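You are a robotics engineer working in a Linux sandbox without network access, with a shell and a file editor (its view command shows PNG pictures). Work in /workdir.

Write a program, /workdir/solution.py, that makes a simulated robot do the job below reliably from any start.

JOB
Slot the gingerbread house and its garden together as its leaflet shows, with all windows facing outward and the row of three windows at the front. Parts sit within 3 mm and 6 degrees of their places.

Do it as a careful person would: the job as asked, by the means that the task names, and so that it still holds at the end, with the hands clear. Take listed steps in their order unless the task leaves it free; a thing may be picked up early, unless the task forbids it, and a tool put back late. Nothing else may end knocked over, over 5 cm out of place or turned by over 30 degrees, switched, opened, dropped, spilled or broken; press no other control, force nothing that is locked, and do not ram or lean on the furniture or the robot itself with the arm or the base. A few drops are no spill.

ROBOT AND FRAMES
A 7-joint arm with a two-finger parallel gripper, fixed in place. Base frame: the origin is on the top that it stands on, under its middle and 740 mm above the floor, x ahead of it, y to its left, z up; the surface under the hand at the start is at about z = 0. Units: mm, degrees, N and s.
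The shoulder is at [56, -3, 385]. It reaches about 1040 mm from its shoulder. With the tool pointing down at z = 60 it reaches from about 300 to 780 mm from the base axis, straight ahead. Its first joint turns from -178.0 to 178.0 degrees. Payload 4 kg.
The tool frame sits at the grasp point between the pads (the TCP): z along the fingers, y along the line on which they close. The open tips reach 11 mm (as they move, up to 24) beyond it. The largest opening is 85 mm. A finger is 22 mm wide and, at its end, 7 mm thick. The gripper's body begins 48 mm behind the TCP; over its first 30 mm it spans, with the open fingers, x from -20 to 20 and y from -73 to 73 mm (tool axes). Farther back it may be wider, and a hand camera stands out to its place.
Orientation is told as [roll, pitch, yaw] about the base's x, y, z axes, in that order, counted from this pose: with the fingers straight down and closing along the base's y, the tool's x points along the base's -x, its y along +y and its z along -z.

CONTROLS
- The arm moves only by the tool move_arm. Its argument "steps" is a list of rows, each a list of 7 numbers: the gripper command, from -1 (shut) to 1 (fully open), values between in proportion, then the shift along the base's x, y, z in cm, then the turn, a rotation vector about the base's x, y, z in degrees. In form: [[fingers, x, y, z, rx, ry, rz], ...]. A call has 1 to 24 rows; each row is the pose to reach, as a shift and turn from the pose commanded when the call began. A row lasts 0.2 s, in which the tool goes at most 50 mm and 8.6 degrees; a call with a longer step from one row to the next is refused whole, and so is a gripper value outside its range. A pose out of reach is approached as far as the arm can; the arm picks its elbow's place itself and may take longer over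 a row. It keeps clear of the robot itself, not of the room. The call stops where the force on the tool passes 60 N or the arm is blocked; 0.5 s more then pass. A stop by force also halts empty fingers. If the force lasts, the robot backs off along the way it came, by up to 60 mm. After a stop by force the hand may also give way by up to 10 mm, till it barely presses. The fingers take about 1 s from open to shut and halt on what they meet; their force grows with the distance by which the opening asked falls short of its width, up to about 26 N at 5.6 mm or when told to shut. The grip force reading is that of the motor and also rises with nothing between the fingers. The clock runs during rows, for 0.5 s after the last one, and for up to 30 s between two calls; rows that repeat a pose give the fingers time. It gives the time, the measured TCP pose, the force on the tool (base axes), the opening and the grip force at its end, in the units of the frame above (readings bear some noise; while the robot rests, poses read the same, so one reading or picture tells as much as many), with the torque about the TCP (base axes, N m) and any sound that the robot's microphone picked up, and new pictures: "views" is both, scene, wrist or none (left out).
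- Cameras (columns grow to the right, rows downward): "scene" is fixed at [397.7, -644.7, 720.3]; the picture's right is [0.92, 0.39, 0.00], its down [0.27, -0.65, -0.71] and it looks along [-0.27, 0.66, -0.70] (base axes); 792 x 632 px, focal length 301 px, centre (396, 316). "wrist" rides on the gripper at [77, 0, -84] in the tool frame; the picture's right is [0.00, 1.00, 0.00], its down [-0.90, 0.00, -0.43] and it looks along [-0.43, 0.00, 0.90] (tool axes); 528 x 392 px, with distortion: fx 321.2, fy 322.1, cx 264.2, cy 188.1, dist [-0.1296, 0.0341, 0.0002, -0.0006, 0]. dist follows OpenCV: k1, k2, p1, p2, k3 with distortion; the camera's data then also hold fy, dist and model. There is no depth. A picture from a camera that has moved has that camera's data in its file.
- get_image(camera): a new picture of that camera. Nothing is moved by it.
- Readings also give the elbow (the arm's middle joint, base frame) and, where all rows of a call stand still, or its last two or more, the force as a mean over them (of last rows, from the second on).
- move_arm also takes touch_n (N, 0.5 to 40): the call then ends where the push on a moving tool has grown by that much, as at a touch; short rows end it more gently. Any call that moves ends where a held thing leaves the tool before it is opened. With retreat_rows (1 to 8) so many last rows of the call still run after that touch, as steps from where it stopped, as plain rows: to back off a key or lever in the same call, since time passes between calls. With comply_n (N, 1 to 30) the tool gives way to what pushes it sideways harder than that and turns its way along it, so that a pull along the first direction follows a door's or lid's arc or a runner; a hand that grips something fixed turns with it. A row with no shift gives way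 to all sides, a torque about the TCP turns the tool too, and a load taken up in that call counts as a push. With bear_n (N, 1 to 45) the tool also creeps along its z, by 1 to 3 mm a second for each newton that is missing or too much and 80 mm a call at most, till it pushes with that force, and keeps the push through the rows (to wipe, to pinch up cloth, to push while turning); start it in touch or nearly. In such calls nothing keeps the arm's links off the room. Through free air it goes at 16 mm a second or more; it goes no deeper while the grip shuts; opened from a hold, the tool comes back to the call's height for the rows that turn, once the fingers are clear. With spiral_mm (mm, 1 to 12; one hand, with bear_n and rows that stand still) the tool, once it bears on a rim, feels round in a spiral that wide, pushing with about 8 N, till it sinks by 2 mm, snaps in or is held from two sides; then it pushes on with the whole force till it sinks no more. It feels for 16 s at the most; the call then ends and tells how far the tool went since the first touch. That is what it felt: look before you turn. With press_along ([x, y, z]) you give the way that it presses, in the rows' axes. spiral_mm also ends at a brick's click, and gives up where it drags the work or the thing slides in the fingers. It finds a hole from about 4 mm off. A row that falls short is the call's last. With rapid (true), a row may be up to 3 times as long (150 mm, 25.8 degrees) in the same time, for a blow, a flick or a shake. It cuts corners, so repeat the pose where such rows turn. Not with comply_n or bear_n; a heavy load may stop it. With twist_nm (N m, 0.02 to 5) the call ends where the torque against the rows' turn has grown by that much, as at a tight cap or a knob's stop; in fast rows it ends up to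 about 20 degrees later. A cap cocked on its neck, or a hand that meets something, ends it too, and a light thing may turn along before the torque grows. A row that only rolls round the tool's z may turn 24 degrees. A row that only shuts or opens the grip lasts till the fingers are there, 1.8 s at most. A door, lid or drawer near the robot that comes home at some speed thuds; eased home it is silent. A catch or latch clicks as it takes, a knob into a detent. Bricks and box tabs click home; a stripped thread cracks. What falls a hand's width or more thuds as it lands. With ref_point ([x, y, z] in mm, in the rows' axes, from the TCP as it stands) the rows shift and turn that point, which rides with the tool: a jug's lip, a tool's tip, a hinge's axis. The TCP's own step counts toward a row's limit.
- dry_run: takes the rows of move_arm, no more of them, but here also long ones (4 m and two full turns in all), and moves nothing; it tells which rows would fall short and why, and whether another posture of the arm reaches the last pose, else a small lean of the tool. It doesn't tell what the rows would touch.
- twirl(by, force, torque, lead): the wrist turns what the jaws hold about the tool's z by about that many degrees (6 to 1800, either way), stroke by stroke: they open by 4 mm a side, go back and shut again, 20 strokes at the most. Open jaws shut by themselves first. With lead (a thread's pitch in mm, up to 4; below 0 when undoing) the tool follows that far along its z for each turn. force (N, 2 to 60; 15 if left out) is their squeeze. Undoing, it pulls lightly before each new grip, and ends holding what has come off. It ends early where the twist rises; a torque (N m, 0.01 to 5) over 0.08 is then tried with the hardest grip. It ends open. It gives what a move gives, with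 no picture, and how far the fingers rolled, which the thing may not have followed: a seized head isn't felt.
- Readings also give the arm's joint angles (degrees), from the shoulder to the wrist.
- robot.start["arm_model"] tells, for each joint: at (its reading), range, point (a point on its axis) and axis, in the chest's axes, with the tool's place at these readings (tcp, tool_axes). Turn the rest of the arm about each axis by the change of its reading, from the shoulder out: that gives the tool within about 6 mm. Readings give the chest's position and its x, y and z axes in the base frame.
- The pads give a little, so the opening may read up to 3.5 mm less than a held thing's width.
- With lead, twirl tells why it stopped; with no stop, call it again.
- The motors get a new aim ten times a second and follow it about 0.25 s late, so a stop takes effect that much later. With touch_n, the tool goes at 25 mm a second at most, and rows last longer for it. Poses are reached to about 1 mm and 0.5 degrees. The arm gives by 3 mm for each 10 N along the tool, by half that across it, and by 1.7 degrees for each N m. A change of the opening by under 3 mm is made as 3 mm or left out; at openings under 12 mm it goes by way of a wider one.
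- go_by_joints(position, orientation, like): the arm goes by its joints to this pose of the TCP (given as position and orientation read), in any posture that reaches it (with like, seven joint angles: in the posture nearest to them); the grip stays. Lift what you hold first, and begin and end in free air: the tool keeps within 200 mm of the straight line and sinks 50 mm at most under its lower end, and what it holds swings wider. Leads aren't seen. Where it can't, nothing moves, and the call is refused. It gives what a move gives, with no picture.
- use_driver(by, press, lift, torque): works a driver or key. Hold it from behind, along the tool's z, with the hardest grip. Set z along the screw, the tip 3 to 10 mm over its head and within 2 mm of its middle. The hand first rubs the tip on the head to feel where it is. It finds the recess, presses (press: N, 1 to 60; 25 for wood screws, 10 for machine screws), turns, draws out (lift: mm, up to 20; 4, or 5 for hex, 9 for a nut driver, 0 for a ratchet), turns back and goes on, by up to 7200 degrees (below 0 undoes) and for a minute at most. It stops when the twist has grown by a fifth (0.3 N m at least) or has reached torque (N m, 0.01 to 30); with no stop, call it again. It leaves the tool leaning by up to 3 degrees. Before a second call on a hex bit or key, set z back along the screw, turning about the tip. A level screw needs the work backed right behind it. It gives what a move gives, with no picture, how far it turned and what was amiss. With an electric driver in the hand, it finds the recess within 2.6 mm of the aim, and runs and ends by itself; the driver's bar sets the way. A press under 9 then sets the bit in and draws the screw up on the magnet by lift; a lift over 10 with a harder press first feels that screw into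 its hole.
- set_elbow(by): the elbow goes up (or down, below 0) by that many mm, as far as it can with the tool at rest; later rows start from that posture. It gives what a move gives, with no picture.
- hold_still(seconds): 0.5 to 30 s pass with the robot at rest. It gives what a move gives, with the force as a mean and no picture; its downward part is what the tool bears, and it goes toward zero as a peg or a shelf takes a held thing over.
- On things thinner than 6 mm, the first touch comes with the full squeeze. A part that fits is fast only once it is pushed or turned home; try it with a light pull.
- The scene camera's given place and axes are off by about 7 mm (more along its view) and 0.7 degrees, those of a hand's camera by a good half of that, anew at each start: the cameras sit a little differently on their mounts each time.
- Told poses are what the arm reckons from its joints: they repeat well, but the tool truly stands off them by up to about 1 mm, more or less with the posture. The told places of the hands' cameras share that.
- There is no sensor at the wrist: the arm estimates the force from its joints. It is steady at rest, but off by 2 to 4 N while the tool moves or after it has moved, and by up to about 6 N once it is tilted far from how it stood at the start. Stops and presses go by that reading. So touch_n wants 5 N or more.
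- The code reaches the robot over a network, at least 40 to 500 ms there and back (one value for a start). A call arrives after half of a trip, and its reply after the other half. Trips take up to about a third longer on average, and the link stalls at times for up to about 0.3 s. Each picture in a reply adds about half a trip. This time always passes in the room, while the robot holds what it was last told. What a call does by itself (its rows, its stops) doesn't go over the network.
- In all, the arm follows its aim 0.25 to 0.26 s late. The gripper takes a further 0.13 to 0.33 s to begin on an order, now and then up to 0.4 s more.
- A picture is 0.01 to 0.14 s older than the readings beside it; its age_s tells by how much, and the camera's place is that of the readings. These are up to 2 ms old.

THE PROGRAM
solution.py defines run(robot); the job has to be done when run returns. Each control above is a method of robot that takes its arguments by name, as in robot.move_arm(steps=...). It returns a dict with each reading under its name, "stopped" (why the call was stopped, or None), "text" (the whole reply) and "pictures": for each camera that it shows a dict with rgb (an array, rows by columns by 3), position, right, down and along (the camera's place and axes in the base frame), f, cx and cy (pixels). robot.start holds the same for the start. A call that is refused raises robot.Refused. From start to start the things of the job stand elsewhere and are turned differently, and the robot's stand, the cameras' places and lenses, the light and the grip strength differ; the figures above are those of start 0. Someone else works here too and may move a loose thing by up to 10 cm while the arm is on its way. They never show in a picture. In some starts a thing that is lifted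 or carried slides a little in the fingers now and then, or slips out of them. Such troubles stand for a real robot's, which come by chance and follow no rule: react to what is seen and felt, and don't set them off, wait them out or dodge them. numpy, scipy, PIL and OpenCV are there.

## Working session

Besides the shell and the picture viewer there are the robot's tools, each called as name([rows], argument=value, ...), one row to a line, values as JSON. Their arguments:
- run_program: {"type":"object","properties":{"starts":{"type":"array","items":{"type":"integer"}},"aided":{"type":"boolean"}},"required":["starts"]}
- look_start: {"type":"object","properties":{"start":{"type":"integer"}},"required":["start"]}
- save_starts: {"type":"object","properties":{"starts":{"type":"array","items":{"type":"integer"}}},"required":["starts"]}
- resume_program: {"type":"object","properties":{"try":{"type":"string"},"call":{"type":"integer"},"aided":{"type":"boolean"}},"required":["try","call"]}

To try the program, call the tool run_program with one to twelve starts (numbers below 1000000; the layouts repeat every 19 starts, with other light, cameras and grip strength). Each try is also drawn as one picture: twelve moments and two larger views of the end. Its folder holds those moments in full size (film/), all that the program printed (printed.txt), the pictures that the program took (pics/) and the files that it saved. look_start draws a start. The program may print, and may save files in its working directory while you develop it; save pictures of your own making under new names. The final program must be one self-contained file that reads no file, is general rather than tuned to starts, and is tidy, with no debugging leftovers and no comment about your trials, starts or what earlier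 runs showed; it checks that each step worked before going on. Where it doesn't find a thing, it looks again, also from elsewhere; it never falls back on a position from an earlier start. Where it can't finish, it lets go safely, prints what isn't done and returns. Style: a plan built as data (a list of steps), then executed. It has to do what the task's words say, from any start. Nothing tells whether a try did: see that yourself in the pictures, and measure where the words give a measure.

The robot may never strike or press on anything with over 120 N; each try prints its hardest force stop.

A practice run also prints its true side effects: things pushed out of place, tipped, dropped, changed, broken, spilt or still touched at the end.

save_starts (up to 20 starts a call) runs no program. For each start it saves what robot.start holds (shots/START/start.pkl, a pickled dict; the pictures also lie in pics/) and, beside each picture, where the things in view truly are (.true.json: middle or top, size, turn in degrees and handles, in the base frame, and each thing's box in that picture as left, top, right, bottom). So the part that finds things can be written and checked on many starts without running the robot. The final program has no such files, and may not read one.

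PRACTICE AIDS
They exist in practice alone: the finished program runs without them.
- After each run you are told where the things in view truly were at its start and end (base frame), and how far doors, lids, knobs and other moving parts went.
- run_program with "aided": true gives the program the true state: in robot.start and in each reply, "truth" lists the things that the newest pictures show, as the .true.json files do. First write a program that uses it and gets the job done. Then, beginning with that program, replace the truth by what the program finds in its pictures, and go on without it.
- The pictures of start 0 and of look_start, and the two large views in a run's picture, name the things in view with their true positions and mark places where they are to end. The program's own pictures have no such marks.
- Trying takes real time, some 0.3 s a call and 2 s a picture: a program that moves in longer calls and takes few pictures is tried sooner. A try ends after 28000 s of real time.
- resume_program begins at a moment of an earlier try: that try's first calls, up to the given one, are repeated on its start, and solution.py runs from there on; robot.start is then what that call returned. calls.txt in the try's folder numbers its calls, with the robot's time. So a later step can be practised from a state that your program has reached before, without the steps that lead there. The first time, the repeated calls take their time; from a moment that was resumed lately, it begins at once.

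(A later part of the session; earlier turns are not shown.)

```bash
cd /workdir; cut -c1-260 runs/010_start20/printed.txt | head -44; tail -25 runs/010_start20/solution.py | cut -c1-200 | head -22; cut -c1-200 runs/011*/printed.txt | head -24
```

```text
trunk 0
0.5 8.0/4.0 8.0/1.3 8.0/0.6 8.0/0.1 8.0/0.1 8.0/0.0
0.75 8.0/4.8 8.0/1.3 8.0/0.8 8.0/0.3 8.0/0.1 8.0/0.0
1 8.0/4.7 8.0/1.4 8.0/4.0 8.0/1.1 8.0/3.7 8.0/1.2
1.25 8.0/6.1 7.6/26.7 8.0/5.8 7.6/26.3 8.0/5.3 7.6/26.4
1.5 8.0/5.5 7.6/27.3 8.0/5.4 7.6/27.4 8.0/5.3 7.6/27.3
2 7.6/5.9 7.6/8.0 7.6/8.7 7.6/8.9 7.6/8.5 7.6/8.7
2.5 7.6/8.8 7.6/9.0 7.6/8.5 7.6/9.1 7.6/9.0 7.6/8.8
3 7.6/28.2 7.6/27.8 7.6/27.3 7.6/28.2 7.6/28.2 7.6/27.3
pot 2
0.4 12.0/0.5 12.0/0.1 12.0/0.1 12.0/0.1 12.0/0.0 12.0/0.0 12.0/0.2
0.6 11.6/2.6 12.0/1.0 12.0/0.6 12.0/0.0 12.0/0.1 12.0/0.1 12.0/0.1
0.8 11.6/2.3 11.6/1.1 11.6/2.1 11.6/1.0 11.6/3.1 11.6/1.0 11.6/2.4
1 11.6/1.2 11.6/2.3 11.6/1.0 11.6/2.2 11.6/1.0 11.6/2.7 11.6/0.6
1.15 11.6/2.8 11.6/3.5 11.6/2.9 11.6/4.1 11.6/3.4 11.6/3.3 11.6/3.7
1.3 11.6/3.3 11.6/3.1 11.6/3.4 11.6/3.6 11.6/3.1 11.6/3.1 11.6/3.1
stack 4
0.5 26.8/0.3 26.8/0.0 26.8/0.7 26.8/0.1 26.8/0.0
0.8 26.4/1.3 26.8/1.1 26.8/0.4 26.8/0.8 26.4/1.6
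1.1 26.8/0.5 26.4/1.7 26.4/0.5 26.4/2.2 26.4/1.2
1.3 26.4/2.5 26.4/1.1 26.4/2.6 26.4/1.2 26.4/1.6
STOP stopped in row 4: the held thing left the tool; the commanded pose is now the measured one []
1.5 26.4/2.5 34.0/0.4! 26.0/0.3 26.0/0.1 26.0/0.0
1.7 24.8/0.0 24.8/0.0 24.8/0.1 24.8/0.0 24.8/0.2
1.9 24.8/0.0 24.8/0.2 24.8/0.0 24.8/0.0 24.8/0.2
2.5 24.8/0.1 24.8/0.0 24.8/0.0 24.8/0.1 24.8/0.1
3 24.4/1.2 24.4/1.2 24.8/0.3 24.4/2.1 24.4/1.1
bay 6
1 37.6/1.2 37.2/2.3 37.6/1.2 37.2/2.0
STOP stopped in row 4: the held thing left the tool; the commanded pose is now the measured one []
1.5 37.2/2.8 45.2/0.0! 36.9/2.1 37.2/1.3
STOP stopped in row 4: the held thing left the tool; the commanded pose is now the measured one []
2 36.9/2.3 36.4/2.4 43.6/0.9! 36.9/1.0
STOP stopped in row 4: the held thing left the tool; the commanded pose is now the measured one []
STOP stopped in row 4: the held thing left the tool; the commanded pose is now the measured one []
2.5 36.4/2.1! 36.0/2.7 44.0/0.1! 36.4/1.9
3 36.0/2.5 36.0/3.3 36.0/3.6 36.0/3.3
STOP stopped in row 4: the held thing left the tool; the commanded pose is now the measured one []
4 35.6/5.3 35.6/4.4 35.2/4.5! 35.6/3.8
roof 8
1 31.6/1.0 31.6/2.7 31.6/1.1 31.6/2.1
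STOP stopped in row 4: the held thing left the tool; the commanded pose is now the measured one []
1.3 31.2/3.2 31.6/0.1! 31.2/2.3 31.6/1.8
STOP stopped in row 4: the held thing left the tool; the commanded pose is now the measured one []
    def sync(s):
        s.p=np.array(s.last['position'],float); s.R=R_of(s.last['orientation'])
    def save(s,name='shots.pkl'): pickle.dump(s.shots,open(name,'wb'))
def run(robot):
    a=Arm(robot)
    a.go(a.p+[0,0,70],quiet=True)
    def over(p,R,z=250,g=None):
        a.go([a.p[0],a.p[1],max(a.p[2],z)],quiet=True)
        a.swing([p[0],p[1],max(p[2],z)],R,quiet=True,g=g)
    G=lambda w:w/85.2*2-1
    def grip(w,views=None,hold=0):
        r=a.go(a.p,g=G(w),quiet=True,hold=hold,views=views)
        return f"{r['width']}/{r['grasp_force']}"+('!' if r['stopped'] else '')
    for name,p,yaw,W,ds,n in (('trunk',[189,-438,66.],47,8,(.5,.75,1,1.25,1.5,2,2.5,3),6),('pot',[691,23,36.],100,12,(.4,.6,.8,1,1.15,1.3),7),('stack',[641,-13,36.],143,27,(.5,.8,1.1,1.3,1.5,1.7,1.9,2
        ('bay',[714,140,50.],110,38,(1,1.5,2,2.5,3,4),4),('roof',[573,61,34.],135,32,(1,1.3,1.6,2,2.5,3,4),4)):
        print(name,len(a.shots))
        R=rz(yaw)@R0;p=np.array(p);over(p,R,200 if name in('stack','roof') else 280,G(W+10));a.go(p,quiet=True)
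        grip(W+10,'wrist',1)
        for d in ds:
            o=[]
            for k in range(n):
                o.append(grip(W-d,hold=3));grip(W+10)
gable 0
0.4 8.0/2.1 8.0/0.6 8.0/0.3 8.0/0.0
0.6 8.4/0.0 8.0/2.5 8.0/0.6 8.0/0.3
0.8 8.0/0.1 7.6/3.8 8.0/1.9 8.0/0.2
1 7.6/4.7 8.0/1.5 7.6/1.7 6.8/1.9
2.2 6.8/2.5 6.8/2.8 6.8/3.7 6.8/3.5
0.6 7.2/0.0 6.8/1.4 8.0/0.1 8.0/0.0
wall 2
0.4 8.0/0.4 8.0/0.1 8.0/0.0 8.4/0.1
0.6 8.0/2.0 8.0/0.5 8.0/0.3 8.0/0.2
0.8 7.6/3.6 8.0/1.2 8.0/0.8 8.0/0.0
STOP stopped in row 4: the held thing left the tool; the commanded pose is now the measured one []
1 7.6/3.7 8.0/1.1 7.6/18.9 6.8/27.0!
2.2 6.8/21.2 6.8/21.5 6.8/21.3 6.8/20.8
0.6 7.2/1.6 7.2/1.8 7.2/1.6 7.2/2.2
door 4
0.4 8.0/2.2 8.0/0.9 8.0/0.3 8.0/0.0
0.6 8.0/0.2 8.4/0.0 8.0/2.9 8.0/1.1
0.8 8.0/0.5 8.0/0.1 8.0/0.1 8.0/3.2
1 8.0/1.2 7.6/18.4 7.6/0.0 7.6/0.5
2.2 7.6/5.4 7.6/6.7 7.6/20.7 7.6/5.6
0.6 7.6/2.8 7.6/2.3 7.6/1.5 7.6/1.0
rail50 6
0.5 50.0/1.6 50.0/1.3 50.0/0.5 50.0/0.0
```

```bash
cd /workdir; ls; ls src tmp; wc -l src/*
```

```text
devlib.py
dv.py
pics
runs
shots
solution.py
src
start0
tmp
vis0.py
src:
a_frames.py
b_shapes.py
c_search.py
c_vision.py
e_arm.py

tmp:
a.png
b.png
ba.py
cal.pkl
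data.py
ex1.py
ex2.py
ex3.py
ex4.py
ex5.py
ex6.py
ex7.py
ex8.py
found_014_start0.pkl
found_014_start3.pkl
found_014_start4.pkl
found_015_start16.pkl
found_015_start18.pkl
found_015_start9.pkl
geo.py
he5.npy
l0.png
l1.png
l2.png
l3.png
lay.py
m0.png
m1.png
m2.png
m3.png
m6.png
mont.py
o1
o2
rec.py
t1.py
t10.py
t2.py
t3.py
t4.py
t5.py
t6.py
t7.py
t8.py
t9.py
tune.py
   90 src/a_frames.py
  271 src/b_shapes.py
   96 src/c_search.py
  185 src/c_vision.py
   92 src/e_arm.py
  734 total
```

```bash
cd /workdir; cat src/a_frames.py src/b_shapes.py
```

```text
"""Slot the gingerbread house and its garden together as the leaflet shows.

Every part has a 3-D model. The models are fitted to the hand camera's pictures to find the parts,
to see how a part sits in the fingers, and to line it up with its slot. PLAN lists the steps.
Lengths are in mm and angles in degrees; a pose is a 4 x 4 matrix.
"""
from dataclasses import dataclass, field
from itertools import product

import cv2
import numpy as np
from scipy.ndimage import gaussian_filter1d
from scipy.optimize import least_squares
from scipy.spatial.transform import Rotation

# ---------------------------------------------------------------- poses

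X, Y, Z = np.eye(3)


def shift(*offset):
    pose = np.eye(4)
    pose[:3, 3] = np.ravel(offset)
    return pose


def turn(vector):
    pose = np.eye(4)
    pose[:3, :3] = Rotation.from_rotvec(np.array(vector, float), degrees=True).as_matrix()
    return pose


def frame(origin, x, z):
    pose = shift(origin)
    pose[:3, :3] = np.column_stack([x, np.cross(z, x), z])
    return pose


def motion(six):
    return shift(six[:3]) @ turn(six[3:])


def six_of(pose):
    return np.r_[pose[:3, 3], Rotation.from_matrix(pose[:3, :3]).as_rotvec(degrees=True)]


def inv(pose):
    return np.linalg.inv(pose)


def apply(pose, points):
    return np.asarray(points, float) @ pose[:3, :3].T + pose[:3, 3]


def unit(vectors):
    return vectors / np.maximum(np.linalg.norm(vectors, axis=-1, keepdims=True), 1e-9)


def norm(vectors):
    return np.linalg.norm(vectors, axis=-1)


def heading(vector):
    return np.degrees(np.arctan2(vector[1], vector[0]))


def angle(a, b):
    return np.degrees(np.arccos(np.clip(unit(a) @ unit(b), -1, 1)))


def blend(a, b, share):
    """The pose that lies this share of the way from a to b."""
    return a @ motion(six_of(inv(a) @ b) * share)


TOOL_DOWN = turn(180 * Y)


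def tool_pose(reply):
    pose = shift(reply['position'])
    pose[:3, :3] = Rotation.from_euler('xyz', reply['orientation'], degrees=True).as_matrix()
    return pose @ TOOL_DOWN


def told_mount(reply):
    """The hand camera's pose on the tool, as the robot tells it."""
    picture = reply['pictures']['wrist']
    return motion(six_of(inv(tool_pose(reply)) @ frame(picture['position'], picture['right'], picture['along'])))


# ---------------------------------------------------------------- shapes

# Colours as ranges of hue (degrees), saturation and value.
COLOURS = dict(
    ginger=((18, 30), (.54, .95), (.12, 1)),
    chocolate=((12, 27), (.25, .66), (.06, .62)),
    icing=((-180, 180), (0, .17), (.45, 1)),
    pane=((33, 60), (.25, .9), (.45, 1)),
    amber=((31, 50), (.5, 1), (.3, 1)),
    red=((-10, 11), (.5, 1), (.15, 1)),
    fir=((94, 125), (.4, 1), (.1, 1)),
    lime=((66, 86), (.4, 1), (.2, 1)),
    wafer=((30, 44), (.38, .68), (.3, 1)),
    black=((-180, 180), (0, .4), (0, .33)),
    dull=((-180, 180), (0, .3), (.1, .7)),
    wood=((34, 54), (.17, .38), (.25, 1)),
    table=((195, 225), (.25, 1), (.1, 1)),
)
COLOUR_INDEX = {name: i for i, name in enumerate(COLOURS)}
UNKNOWN = len(COLOURS)
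UPRIGHT = turn(90 * X)


def oblong(x0, x1, y0, y1, radius=0):
    """An anticlockwise outline, with rounded corners if asked."""
    corners = [(x1, y1), (x0, y1), (x0, y0), (x1, y0)]
    if not radius:
        return np.array(corners, float)
    inward = [(-1, -1), (1, -1), (1, 1), (-1, 1)]
    arcs = np.radians(np.linspace(0, 90, 5) + 90 * np.arange(4)[:, None])
    rims = np.stack([np.cos(arcs), np.sin(arcs)], -1)
    return (np.array(corners)[:, None] + radius * (np.array(inward)[:, None] + rims)).reshape(-1, 2)


def centred(width, depth, radius=0, x=0, y=0):
    return oblong(x - width / 2, x + width / 2, y - depth / 2, y + depth / 2, radius)


def circle(diameter, x=0, y=0):
    around = np.linspace(0, 2 * np.pi, 32, endpoint=False)
    return np.c_[np.cos(around), np.sin(around)] * diameter / 2 + [x, y]


def mirrored(half):
    """A whole outline from its right half, given from the bottom up."""
    return np.array(half + [(-x, y) for x, y in half[::-1] if x], float)


def at_height(outline, z):
    return np.c_[outline, np.full(len(outline), z)]


def band(low, high, colour):
    return [([np.array([low[i - 1], low[i], high[i], high[i - 1]])], colour) for i in range(len(low))]


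def slab(outline, z0, z1, colour, holes=()):
    """The faces of an outline drawn out along z. A face is its loops and its colour."""
    loops = [outline] + [hole[::-1] for hole in holes]
    faces = [([at_height(loop, z1) for loop in loops], colour), ([at_height(loop, z0)[::-1] for loop in loops], colour)]
    for loop in loops:
        faces += band(at_height(loop, z0), at_height(loop, z1), colour)
    return faces


def loft(*levels):
    """The faces over a row of (outline, z, colour up to the next level)."""
    rings = [at_height(outline, z) for outline, z, _ in levels]
    faces = [([rings[0][::-1]], levels[0][2]), ([rings[-1]], levels[-1][2])]
    for low, high, level in zip(rings, rings[1:], levels):
        faces += band(low, high, level[2])
    return faces


def lathe(*levels):
    return loft(*[(circle(diameter), z, colour) for diameter, z, colour in levels])


def patch(outline, z, colour):
    return [([at_height(outline, z)], colour)]


def moved(pose, faces):
    return [([apply(pose, loop) for loop in loops], colour) for loops, colour in faces]


def plate(half, colour, trim=()):
    """An upright plate, 8 thick, with its trim towards -y."""
    return moved(UPRIGHT, slab(mirrored(half), -4, 4, colour) + list(trim))


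def window(x0, x1, z0, z1, face=4):
    return slab(oblong(x0, x1, z0, z1), face, face + .6, 'pane')


class Shape:
    """Flat coloured faces, with points strewn along their edges and over their surface."""

    def __init__(self, faces):
        self.colour = np.array([COLOUR_INDEX[colour] for _, colour in faces])
        outer = [loops[0] for loops, _ in faces]
        twice_area = np.array([np.cross(loop, np.roll(loop, -1, 0)).sum(0) for loop in outer])
        self.normal, self.area = unit(twice_area), norm(twice_area) / 2
        self.origin = np.array([loop.mean(0) for loop in outer])
        first = unit(np.array([loop[1] - loop[0] for loop in outer]))
        self.axes = np.stack([first, np.cross(self.normal, first)], 1)
        self.sides = np.zeros((len(faces), max(sum(map(len, loops)) for loops, _ in faces), 2, 2), 'f4')
        edges = {}
        for f, (loops, _) in enumerate(faces):
            ends = np.concatenate([np.stack([loop, np.roll(loop, -1, 0)], 1) for loop in loops])
            self.sides[f, :len(ends)] = (ends - self.origin[f]) @ self.axes[f].T
            for a, b in np.round(ends, 3):
                edges.setdefault((tuple(b), tuple(a)), [None, None])[1] = f
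                edges.setdefault((tuple(a), tuple(b)), [None, None])[0] = f
        self.extent = np.abs(self.sides).max((1, 2))
        corners = np.concatenate(outer)
        self.low, self.high = corners.min(0), corners.max(0)
        self.middle, self.radius = (self.low + self.high) / 2, norm(self.high - self.low) / 2
        self.round = np.ptp(norm(corners[np.argsort(-norm(corners[:, :2]))[:32], :2])) < .01 and len(faces) > 90
        self._strew_edges([(a, b, f, f if g is None else g) for (a, b), (f, g) in edges.items()
                           if f is not None and (g is None or a < b)])
        self._strew_surface()

    def _strew_edges(self, edges):
        a, b = np.array([e[0] for e in edges]), np.array([e[1] for e in edges])
        counts = np.ceil(norm(b - a) / max(1, self.radius / 100)).astype(int)
        self.edge = np.repeat(np.arange(len(edges)), counts)
        share = np.concatenate([(np.arange(n) + .5) / n for n in counts])
        self.step = ((b - a) / counts[:, None])[self.edge]
        self.point = a[self.edge] + share[:, None] * (b - a)[self.edge]
        self.beside = np.array([e[2:] for e in edges])[self.edge]
        self.rank = np.arange(len(share)) * .618034 % 1

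    def _strew_surface(self):
        random = np.random.default_rng(0)
        chance = self.extent.prod(1)
        face = random.choice(len(chance), 3000, p=chance / chance.sum())
        flat = random.uniform(-1, 1, (len(face), 2)) * self.extent[face]
        inside = self._encloses(face, flat)
        face, flat = face[inside], flat[inside]
        points = self.origin[face] + np.einsum('nk,nkj->nj', flat, self.axes[face])
        bare = self.trace(points + 500 * self.normal[face], -self.normal[face])[1] == face
        self.spot, self.spot_face = points[bare], face[bare]
        self.cloud = np.r_[self.point[self.rank < .3], self.spot[:int(self.area.sum() / 60)]]

    def _encloses(self, face, flat):
        (x0, y0), (x1, y1) = (self.sides[face] - flat[:, None, None].astype('f4')).transpose(2, 3, 0, 1)
        return (((y0 > 0) != (y1 > 0)) & ((x0 * y1 > x1 * y0) == (y1 > y0))).sum(1) % 2 == 1

    def trace(self, eye, rays):
        """How far each ray goes (in its own lengths) and which face it meets, or inf and -1."""
        eye = np.atleast_2d(eye)
        slope = rays @ self.normal.T
        reach = ((self.origin * self.normal).sum(1) - eye @ self.normal.T) / np.minimum(slope, -1e-9)
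        u, v = [eye @ axis.T - (self.origin * axis).sum(1) + reach * (rays @ axis.T) for axis in self.axes.swapaxes(0, 1)]
        ray, face = np.nonzero((slope < 0) & (reach > 0) & (abs(u) <= self.extent[:, 0]) & (abs(v) <= self.extent[:, 1]))
        inside = self._encloses(face, np.c_[u[ray, face], v[ray, face]])
        order = np.argsort(-reach[ray, face][inside])
        ray, face = ray[inside][order], face[inside][order]
        distance, met = np.full(len(rays), np.inf), np.full(len(rays), -1)
        distance[ray], met[ray] = reach[ray, face], face
        return distance, met


BASE_TOP = 24
SLOPE = 38
RACK_FLOOR, RACK_TOP = 5, 16
GROOVES = (130, 35, -55, -130)


def base_shape():
    holes = [centred(9, 51, x=-54, y=39), centred(9, 51, x=54, y=39), centred(39, 21, x=-21, y=-25.5),
             centred(23, 9, x=26, y=-19.5), centred(21, 9, x=-82, y=-59), centred(31, 9, x=-20, y=-97),
             centred(31, 9, x=48, y=-97), circle(10, 100, -51), circle(23, 94, -93)]
    faces = slab(centred(231.8, 229.8, 12), 12, BASE_TOP, 'ginger', holes) + slab(centred(254, 254), 0, 11.5, 'dull')
    for k in range(4):
        faces += slab(centred(24.2, 11.2, x=26, y=-35.5 - 14 * k), BASE_TOP, BASE_TOP + .5, 'icing')
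    return Shape(faces)


def rack_shape():
    faces = slab(centred(319, 309), 0, RACK_FLOOR, 'wood')
    for y, side in product(GROOVES, (-9.7, 9.7)):
        faces += slab(centred(319, 9.5, y=y + side), RACK_FLOOR, RACK_TOP, 'wood')
    return Shape(faces)


def gable_shape():
    half = [(24, 0), (25, 1), (25, 11.5), (66, 11.5), (66, 55), (62, 61.3), (55.5, 61.3), (52.5, 58), (52.5, 36.5),
            (43.5, 36.5), (43.5, 129.2), (36, 135), (42.5, 143.3), (31.8, 151.7), (25.3, 143.5), (6, 158.5), (6, 178),
            (5, 179)]
    return Shape(plate(half, 'ginger'))


def wall_shape(windows):
    half = [(47.3, 0), (49.3, 2), (49.3, 25), (58.7, 25), (58.7, 2), (60.7, 0), (74, 0), (74, 108.6)]
    return Shape(plate(half, 'ginger', [face for bounds in windows for face in window(*bounds)]))


def roof_shape():
    outline = oblong(-80, 80, -42, 29, 4)
    outline = np.r_[outline[:5], [(39, 29), (39, 38.3), (-39, 38.3), (-39, 29)], outline[5:]]
    faces = slab(outline, 0, 8, 'chocolate', [centred(10, 16, x=x) for x in (-54, 54)])
    faces += slab(oblong(-36, 36, 35.5, 39.4), 8, 9.6, 'icing')
    faces += moved(frame((0, 0, 0), Y, X), slab(np.array([(-21.4, 8), (17.5, 8), (-8.4, 26.8)]), -16, 16, 'ginger'))
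    return Shape(faces + moved(shift(0, -21.4, 8) @ turn(55.3 * X), window(-11.6, 11.6, 3.3, 19.6, 0)))


def stack_shape():
    return Shape(slab(centred(24, 28, 2), 0, 18, 'ginger') + slab(centred(27.1, 31.1, 2.2), 18, 29, 'icing', [circle(12.8)]))


def bay_shape():
    body = centred(38, 20, 1.5)
    faces = loft((centred(36, 18, .5), 0, 'ginger'), (body, 1, 'ginger'), (body, 53, 'icing'), (body, 56, 'icing'))
    return Shape(faces + moved(UPRIGHT, window(-16.5, 16.5, 21.4, 47.3, 10)))


def door_shape():
    return Shape(plate([(10, 0), (11, 1), (11, 11.5), (14, 11.5), (14, 57.7), (10.1, 64.8), (3.8, 67.7)], 'red',
                       [face for z0, z1 in ((17.6, 34.4), (40.5, 57.3)) for face in
                        slab(oblong(-8.4, 8.4, z0, z1), 4, 4.4, 'icing', [oblong(-7.5, 7.5, z0 + .9, z1 - .9)])]))


def railing_shape():
    half = [(14, 0), (15, 1), (15, 11.5), (25, 11.5), (25, 34.2), (20, 40), (15, 34.2), (10, 40), (5, 34.2), (0, 40)]
    return Shape(plate(half, 'chocolate', [face for x in range(-20, 21, 10) for face in
                                           slab(oblong(x - .65, x + .65, 14.6, 36.6), -4.7, 4.7, 'icing')]))


def strip_shape():
    return Shape(slab(centred(170, 40), 0, 25, 'wood', [circle(11, x) for x in (-55, 0, 55)]))


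def leaflet_shape():
    return Shape(moved(turn(60 * X), slab(oblong(-210, 210, 0, 297), -2, 0, 'icing')))


SHAPES = dict(
    base=base_shape(), rack=rack_shape(), strip=strip_shape(), gable=gable_shape(), roof=roof_shape(), stack=stack_shape(), bay=bay_shape(),
    door=door_shape(), railing=railing_shape(), leaflet=leaflet_shape(),
    front_wall=wall_shape([(x - 11.7, x + 11.7, 68.4, 97.7) for x in (-32, 0, 32)]),
    back_wall=wall_shape([(-14.7, 14.7, 69.3, 96.6), (-31.6, 31.6, 4, 55.4)]),
    trunk=Shape(plate([(9, 0), (10, 1), (10, 23.3), (25, 33.1), (27, 51), (19, 69.1), (6.7, 75.1), (4.7, 72.6),
                       (4.7, 42.7)], 'fir')),
    crown=Shape(plate([(4.7, 20.4), (4.7, 2), (6.7, 0), (18, 0), (25.8, 10.5), (26.9, 28.3), (18.8, 48.3), (6, 58)], 'lime')),
    pot=Shape(lathe((9, 0, 'wafer'), (12, 1.5, 'wafer'), (12, 28.6, 'wafer'), (9, 30.1, 'wafer'))
              + patch(circle(6.8), 30.2, 'chocolate')),
    pillar_box=Shape(lathe((18.6, 0, 'red'), (22, 1.7, 'red'), (22, 34, 'black'), (22, 37, 'red'), (22, 42, 'red'),
                           (25, 43, 'red'), (25, 46, 'red'), (15, 51, 'red'), (2, 52, 'red'))),
    lamp=Shape(lathe((7, 0, 'black'), (9, 1, 'black'), (9, 75, 'amber'), (14.7, 77.4, 'amber'), (20.5, 92.5, 'black'),
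                     (22, 93, 'black'), (1, 100, 'black'))),
)


def fingertip(width):
    """How far the tips reach beyond the TCP at this opening."""
    return np.sqrt(57 ** 2 - (width / 2 - 5.2) ** 2) - 32.7


def hand_boxes(width):
    """The hand as boxes in the tool frame: x0, x1, y0, y1, z0, z1. The first two are the pads."""
    tip, y = fingertip(width), width / 2
    finger = [(-11, 11, y, y + 7.5, tip - 37.5, tip), (-8, 8, y + 7, y + 15, tip - 37.5, tip - 5),
              (-16, 16, y, y + 33, tip - 53, tip - 36), (-20, 20, min(y, 18), y + 45 - .3 * y, tip - 72, tip - 52),
              (-20, 20, 0, 64 + .28 * y, -100, -48)]
    boxes = [box for x0, x1, y0, y1, z0, z1 in finger for box in ((x0, x1, y0, y1, z0, z1), (x0, x1, -y1, -y0, z0, z1))]
    return np.array(boxes + [(-40, 40, -40, 40, -200, -96), (-58, -28, -20, 20, -125, -80), (38, 100, -15, 15, -120, -80),
                             (35, 88, -47, 47, -178, -128)], float)
```

```bash
cd /workdir; cat src/c_vision.py src/c_search.py
```

```text
# ---------------------------------------------------------------- vision

def colour_maps(rgb):
    """For each colour, how well each pixel agrees with it (0 to 1)."""
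    hue, saturation, value = cv2.cvtColor(cv2.GaussianBlur(rgb, (0, 0), .6), cv2.COLOR_RGB2HSV).transpose(2, 0, 1)
    maps = []
    for hues, saturations, values in COLOURS.values():
        off = abs((hue - np.mean(hues) + 180) % 360 - 180) - (hues[1] - hues[0]) / 2
        error = (np.maximum(off, 0) / (3 + .6 / (saturation * value + .02))) ** 2
        error += ((saturation - np.clip(saturation, *saturations)) / .07) ** 2
        error += ((value - np.clip(value, *values)) / .07) ** 2
        maps.append(np.exp(-error / 2))
    return np.array(maps, 'f2')


class View:
    """A picture from the hand's camera, with the tool's pose and the fingers as they were."""

    def __init__(self, reply, mount):
        picture = reply['pictures']['wrist']
        self.rgb = np.ascontiguousarray(picture['rgb'][..., :3], 'f4') / 255
        self.size = np.array(self.rgb.shape[1::-1])
        self.lens = np.array([[picture['f'], 0, picture['cx']], [0, picture['fy'], picture['cy']], [0, 0, 1]], float)
        self.distortion = np.array(picture['dist'], float)
        self.tool = tool_pose(reply)
        self.camera = self.tool @ mount
        self.maps = colour_maps(self.rgb)
        self.free = self._free_of_fingers(reply['width'])

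    def _free_of_fingers(self, width):
        free = np.zeros(self.rgb.shape[:2], 'u1')
        free[4:-4, 4:-4] = 1
        for box in hand_boxes(width)[:8]:
            corners = apply(self.tool, list(product(*box.reshape(3, 2))))
            pairs = np.linspace(corners[:, None], corners[None], 4).reshape(-1, 3)
            cv2.fillConvexPoly(free, cv2.convexHull(np.round(self.project(pairs)).astype('i4')), 0)
        return free > 0

    def project(self, points):
        local = (points - self.camera[:3, 3]) @ self.camera[:3, :3]
        flat = local[..., :2] / np.maximum(local[..., 2:], 1e-3)
        square = np.minimum((flat ** 2).sum(-1, keepdims=True), 2)
        k1, k2, p1, p2, k3 = self.distortion
        flat = flat * (1 + square * (k1 + square * (k2 + square * k3)) + 2 * np.clip(flat, -2, 2) @ [[p2], [p1]])
        return (flat + square * [p2, p1]) * np.diag(self.lens)[:2] + self.lens[:2, 2]

    def rays(self, pixels):
        flat = cv2.undistortPoints(np.array(pixels, float).reshape(-1, 1, 2), self.lens, self.distortion)[:, 0]
        return unit(np.c_[flat, np.ones(len(flat))]) @ self.camera[:3, :3].T

    def cell(self, pixels):
        columns_rows = np.clip(np.round(pixels), 0, self.size - 1).astype(int)
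        return columns_rows[..., 1], columns_rows[..., 0]

    def shows(self, pixels):
        return self.free[self.cell(pixels)]

    def agreement(self, colour, pixels):
        return self.maps[(colour, *self.cell(pixels))].astype('f4')

    def trace(self, rays, scene):
        """What the rays would meet among the (shape, pose) pairs: distance, which pair, colour and normal."""
        eye, count = self.camera[:3, 3], len(rays)
        distance, which, colour, normal = np.full(count, np.inf), np.full(count, -1), np.full(count, UNKNOWN), 0 * rays
        for i, (shape, pose) in enumerate(scene):
            near = np.flatnonzero(norm(np.cross(rays, apply(pose, shape.middle) - eye)) < shape.radius)
            if len(near):
                reach, face = shape.trace(apply(inv(pose), eye), rays[near] @ pose[:3, :3])
                first = reach < distance[near]
                near, face = near[first], face[first]
                distance[near], which[near], colour[near] = reach[first], i, shape.colour[face]
                normal[near] = shape.normal[face] @ pose[:3, :3].T
        return distance, which, colour, normal


@dataclass
class Fit:
    pose: np.ndarray
    edges: float = 0            # share of the edges due in the pictures that are there
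    colours: float = 0          # share of the surface that has its colour
    count: int = 0              # edge points due in the pictures
    spread: np.ndarray = None   # covariance of the pose, in the thing's own axes

    @property
    def quality(self):
        return self.edges * self.colours * min(1, self.count / 12)


def due_edges(view, shape, pose, others, floor):
    """Edge points that the picture should show: index, pixel, direction across, colours and tilts of both sides."""
    eye = view.camera[:3, 3]
    facing = ((apply(inv(pose), eye) - shape.origin) * shape.normal).sum(1)[shape.beside] > 0
    normals, colours = shape.normal[shape.beside] @ pose[:3, :3].T, shape.colour[shape.beside]
    marked = (normals.prod(1).sum(1) < .65) | (colours[:, 0] != colours[:, 1]) | (shape.beside[:, 0] == shape.beside[:, 1])
    points = apply(pose, shape.point)
    pixels = view.project(points)
    along = view.project(apply(pose, shape.point + shape.step)) - pixels
    index = np.flatnonzero(facing.any(1) & (marked | ~facing.all(1)) & (shape.rank < norm(along) / 3)
                           & view.shows(pixels) & (points[:, 2] > floor))
    index = index[np.argsort(shape.rank[index] / norm(along[index]))[:700]]
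    if not len(index):
        return None
    pixels, across = pixels[index], unit(along[index]) @ [[0, -1], [1, 0]]
    sides = pixels + 1.3 * np.array([across, -across])
    rays = np.r_[unit(points[index] - eye), view.rays(sides)]
    distance, _, colour, normal = [a.reshape(3, len(index), *a.shape[1:]) for a in view.trace(rays, [(shape, pose)] + others)]
    colour, normal = colour[1:], normal[1:]
    own = (colour == colours[index].T) & ((normal * normals[index].swapaxes(0, 1)).sum(2) > .9)
    crease = facing[index].all(1) & (shape.beside[index, 0] != shape.beside[index, 1])
    plain = np.where(crease, own.all(0), ((colour == colours[index].T) & facing[index].T).any(0))
    contrast = (colour[0] != colour[1]) | (normal.prod(0).sum(1) < .65)
    keep = plain & contrast & (distance[0] > norm(points[index] - eye) - .4) & view.shows(sides).all(0)
    return (index[keep], pixels[keep], across[keep], colour[:, keep], normal[:, keep, 2]) if keep.any() else None


def find_edges(view, pixels, across, colour, upward, span):
    """The best few steps in the picture across each edge point: their offsets and how well they fit."""
    offsets = np.arange(-span - 2, span + 2.1, .5)
    line = pixels[:, None] + offsets[:, None] * across[:, None]
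    lanes = [(line + k * (across @ [[0, 1], [-1, 0]])[:, None]).astype('f4') for k in (-.8, .8)]
    profile = np.mean([cv2.remap(view.rgb, lane, None, cv2.INTER_CUBIC, borderMode=cv2.BORDER_REPLICATE) for lane in lanes], 0)
    gradient = gaussian_filter1d(profile, 1.4, axis=1, order=1, mode='nearest') * 2 * 255
    strength = norm(gradient)
    before, here, after = strength[:, 3:-5], strength[:, 4:-4], strength[:, 5:-3]
    line, weight = line[:, 4:-4], here ** 2 / (here ** 2 + 8 ** 2) * (here > before) * (here >= after)
    for side, sign in ((0, 1), (1, -1)):
        known = (colour[side] != UNKNOWN)[:, None]
        expected = np.minimum(colour[side], colour[1 - side]) if not known.all() else colour[side]
        expected = np.where(known, colour[side][:, None], expected[:, None])
        agreement = np.max([view.agreement(expected, line + sign * k * across[:, None]) for k in (1.5, 3)], 0)
        weight *= np.where(known, .06 + .94 * agreement, 1 - .6 * agreement)
    brighter = gradient[:, 4:-4].sum(2) * np.where(colour[0] == colour[1], np.round(upward[0] - upward[1]), 0)[:, None]
    weight *= np.where(brighter < 0, .15, 1) * (.4 + .6 * here / (here.max(1, keepdims=True) + 1e-6)) * view.shows(line)
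    peak = offsets[4:-4] + .25 * np.clip((before - after) / np.minimum(before - 2 * here + after, -1e-6), -1, 1)
    best = np.argsort(-weight, 1)[:, :3]
    return np.take_along_axis(peak, best, 1), np.take_along_axis(weight, best, 1)


def colour_share(views, shape, pose, others, floor):
    shares = []
    for view in views:
        eye, points = view.camera[:3, 3], apply(pose, shape.spot[:600])
        pixels = view.project(points)
        distance = view.trace(unit(points - eye), [(shape, pose)] + others)[0]
        seen = view.shows(pixels) & (abs(distance - norm(points - eye)) < .1) & (points[:, 2] > floor)
        shares += list(view.agreement(shape.colour[shape.spot_face[:600][seen]], pixels[seen]))
    return float(np.mean(shares)) if len(shares) > 3 else 0


def fit(views, shape, start, spread, others=(), floor=-np.inf, spans=(8, 3), prior=None):
    """Move a shape till its edges lie on those in the pictures.

    spread is how far it may be from the prior pose (or the start): six deviations or a covariance, in its own axes.
    """
    others, pose = list(others), start
    prior = start if prior is None else prior
    stiffness = np.linalg.inv(np.diag(np.square(spread)) if np.ndim(spread) == 1 else spread)
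    for span in spans:
        found = []
        for view in views:
            due = due_edges(view, shape, pose, others, floor)
            if due:
                index, pixels, across = due[:3]
                slopes = np.array([((view.project(apply(pose @ motion(d), shape.point[index])) - pixels) * across).sum(1)
                                   for d in np.eye(6) * .01]).T / .01
                scale = view.lens[0, 0] / norm(apply(pose, shape.point[index]) - view.camera[:3, 3])
                shared = np.bincount(shape.edge[index])[shape.edge[index]] / 2 + .5
                variance = .2 ** 2 + shared * (.1 ** 2 + (.08 * scale) ** 2)
                found.append((slopes, variance, due[3][0] != due[3][1], *find_edges(view, *due[1:], span)))
        if not found:
            return Fit(start)
        slopes, variance, bold, offsets, weights = [np.concatenate(column) for column in zip(*found)]
        pull, step = stiffness @ six_of(inv(pose) @ prior), np.zeros(6)
        for width in np.geomspace(span / 2, .5, 14):
            miss = offsets - (slopes @ step)[:, None]
            belief = weights / (1 + (miss / width) ** 2 / 3) ** 3
            belief /= belief.sum(1, keepdims=True) + .06
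            information = slopes.T @ (slopes * (belief.sum(1) / variance)[:, None]) + stiffness
            step = np.linalg.solve(information, slopes.T @ ((belief * offsets).sum(1) / variance) + pull)
        pose = pose @ motion(step)
    there = np.minimum(1, 3 * (weights * (abs(offsets - (slopes @ step)[:, None]) < 1.2)).max(1))
    return Fit(pose, float(np.average(there, weights=.3 + bold)), colour_share(views, shape, pose, others, floor),
               len(there), np.linalg.inv(information))


# ---------------------------------------------------------------- finding things

def spin(points, yaws):
    """Points turned about the vertical, for many turns at once."""
    cos, sin = np.cos(np.radians(yaws)), np.sin(np.radians(yaws))
    x, y, z = np.moveaxis(points, -1, 0)
    return np.stack(np.broadcast_arrays(cos * x - sin * y, sin * x + cos * y, z), -1)


def place_of(pose):
    return np.r_[pose[:2, 3], heading(pose[:3, 0])]


class Finder:
    """Looks for a shape that rests in a given way, by its colours. A place is x, y and yaw.

    For each way of looking at the shape it keeps some points on it and some just outside its outline.
    """

    SIGHTS = np.concatenate([spin(np.array([np.sin(lean), 0, np.cos(lean)]), np.linspace(0, 360, count, endpoint=False))
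                             for lean, count in ((0, 1), (.35, 6), (.7, 12), (1.05, 12))])
    INSIDE, OUTSIDE = 40, 24

    def __init__(self, shape, rest, floor=0, on_table=True):
        self.shape, self.rest, self.on_table = shape, rest, on_table
        self.random = np.random.default_rng(0)
        rim = self.random.permutation(len(shape.point))[:400]
        around = shape.point[rim] + (2.5 + shape.radius / 60) * unit(shape.normal[shape.beside[rim]].sum(1))
        points = np.r_[shape.spot[:500], around]
        colours = shape.colour[np.r_[shape.spot_face[:500], shape.beside[rim, 0]]]
        outside, above = np.arange(len(points)) >= len(points) - len(rim), apply(rest, points)[:, 2] > floor
        chosen = []
        for sight in self.SIGHTS @ rest[:3, :3]:
            distance = shape.trace(points + 500 * sight, np.tile(-sight, (len(points), 1)))[0]
            seen = np.flatnonzero(~outside & above & (abs(distance - 500) < .1))
            chance = np.bincount(colours[seen])[colours[seen]] ** -.4
            chosen.append(np.r_[self.random.choice(seen, self.INSIDE, p=chance / chance.sum()),
                                np.resize(np.flatnonzero(outside & above & (distance == np.inf)), self.OUTSIDE)])
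        self.points, self.colour = apply(rest, points)[np.array(chosen)].astype('f4'), colours[np.array(chosen)]
        self.middle = apply(rest, shape.middle)

    def likeness(self, views, places):
        """How well the pictures suit each place: the shape's own colours within its outline, others around it."""
        origins, inside = at_height(places[:, :2], 0), np.arange(self.INSIDE + self.OUTSIDE) < self.INSIDE
        groups = np.c_[inside, ~inside].astype('f4')
        agreed, counted = np.zeros((2, len(places), 2))
        for view in views:
            near = np.flatnonzero((abs(view.project(origins + self.middle[2] * Z) / view.size - .5) < .55).all(1))
            sight = ((spin(view.camera[:3, 3] - origins[near], -places[near, 2]) - self.middle) @ self.SIGHTS.T).argmax(1)
            pixels = view.project(spin(self.points[sight], places[near, 2:]) + origins[near, None])
            shown, agreement = view.shows(pixels), abs(~inside - view.agreement(self.colour[sight], pixels))
            if self.on_table:
                table = view.agreement(COLOUR_INDEX['table'], pixels[:, ~inside])
                agreement[:, ~inside] = np.maximum(table, .25 * agreement[:, ~inside])
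            agreed[near] += (agreement * shown) @ groups
            counted[near] += shown @ groups
        return (((agreed + 1.5) / (counted + 6)) ** (.65, .35)).prod(1)

    def guesses(self, view, allowed):
        """Likely places from one picture, found by putting points of the shape on pixels of their colour."""
        points, colours = self.points[:, :self.INSIDE].reshape(-1, 3), self.colour[:, :self.INSIDE].ravel()
        places, eye = [np.zeros((0, 3))], view.camera[:3, 3]
        to_table = cv2.distanceTransform((view.maps[COLOUR_INDEX['table']] < .5).astype('u1'), cv2.DIST_L2, 3)
        usable = view.free & ((to_table < self.shape.radius * view.lens[0, 0] / eye[2]) | (not self.on_table))
        for colour in np.unique(colours):
            mask = (view.maps[colour] > .5) & usable
            if mask.any():
                _, blobs, stats, _ = cv2.connectedComponentsWithStats(mask.astype('u1'))
                chance = (stats[blobs[mask], cv2.CC_STAT_AREA] + 10.) ** -.6
                count = int(min(8 * chance.sum() + 1, 2500))
                rays = view.rays(self.random.choice(np.argwhere(mask)[:, ::-1], count, p=chance / chance.sum()))
                yaws = self.random.uniform(-180, 180, count)
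                anchors = spin(self.random.choice(points[colours == colour], count), yaws)
                spots = eye + rays * (anchors[:, 2:] - eye[2]) / np.minimum(rays[:, 2:], -.05) - anchors
                places.append(np.c_[spots[:, :2], yaws])
        places = np.concatenate(places)
        return self.sift([view], places[allowed(places[:, :2])], 20)

    def sift(self, views, places, count):
        """The best of these places, no two of them alike."""
        places, best = places[np.argsort(-self.likeness(views, places))], []
        while len(places) and len(best) < count:
            best.append(places[0])
            apart, turned = norm(places[:, :2] - places[0, :2]), abs((places[:, 2] - places[0, 2] + 180) % 360 - 180)
            places = places[(apart > 8 + self.shape.radius / 4) | ((turned > 40) & (not self.shape.round))]
        return np.reshape(best, (-1, 3))

    def best(self, views, places, keep, roam=1.):
        """The likeliest poses at or around these places."""
        size = roam * np.array([2 + self.shape.radius / 15] * 2 + [12])
        for count, scale in ((40, 1), (30, .7), (20, .5), (12, .3), (10, .2), (10, .1)):
            places = self.sift(views, places, count)
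            places = np.concatenate([places] + [places + self.random.normal(size=places.shape) * size * scale for _ in range(14)])
        return [shift(x, y, 0) @ turn(yaw * Z) @ self.rest for x, y, yaw in self.sift(views, places, keep)]
```

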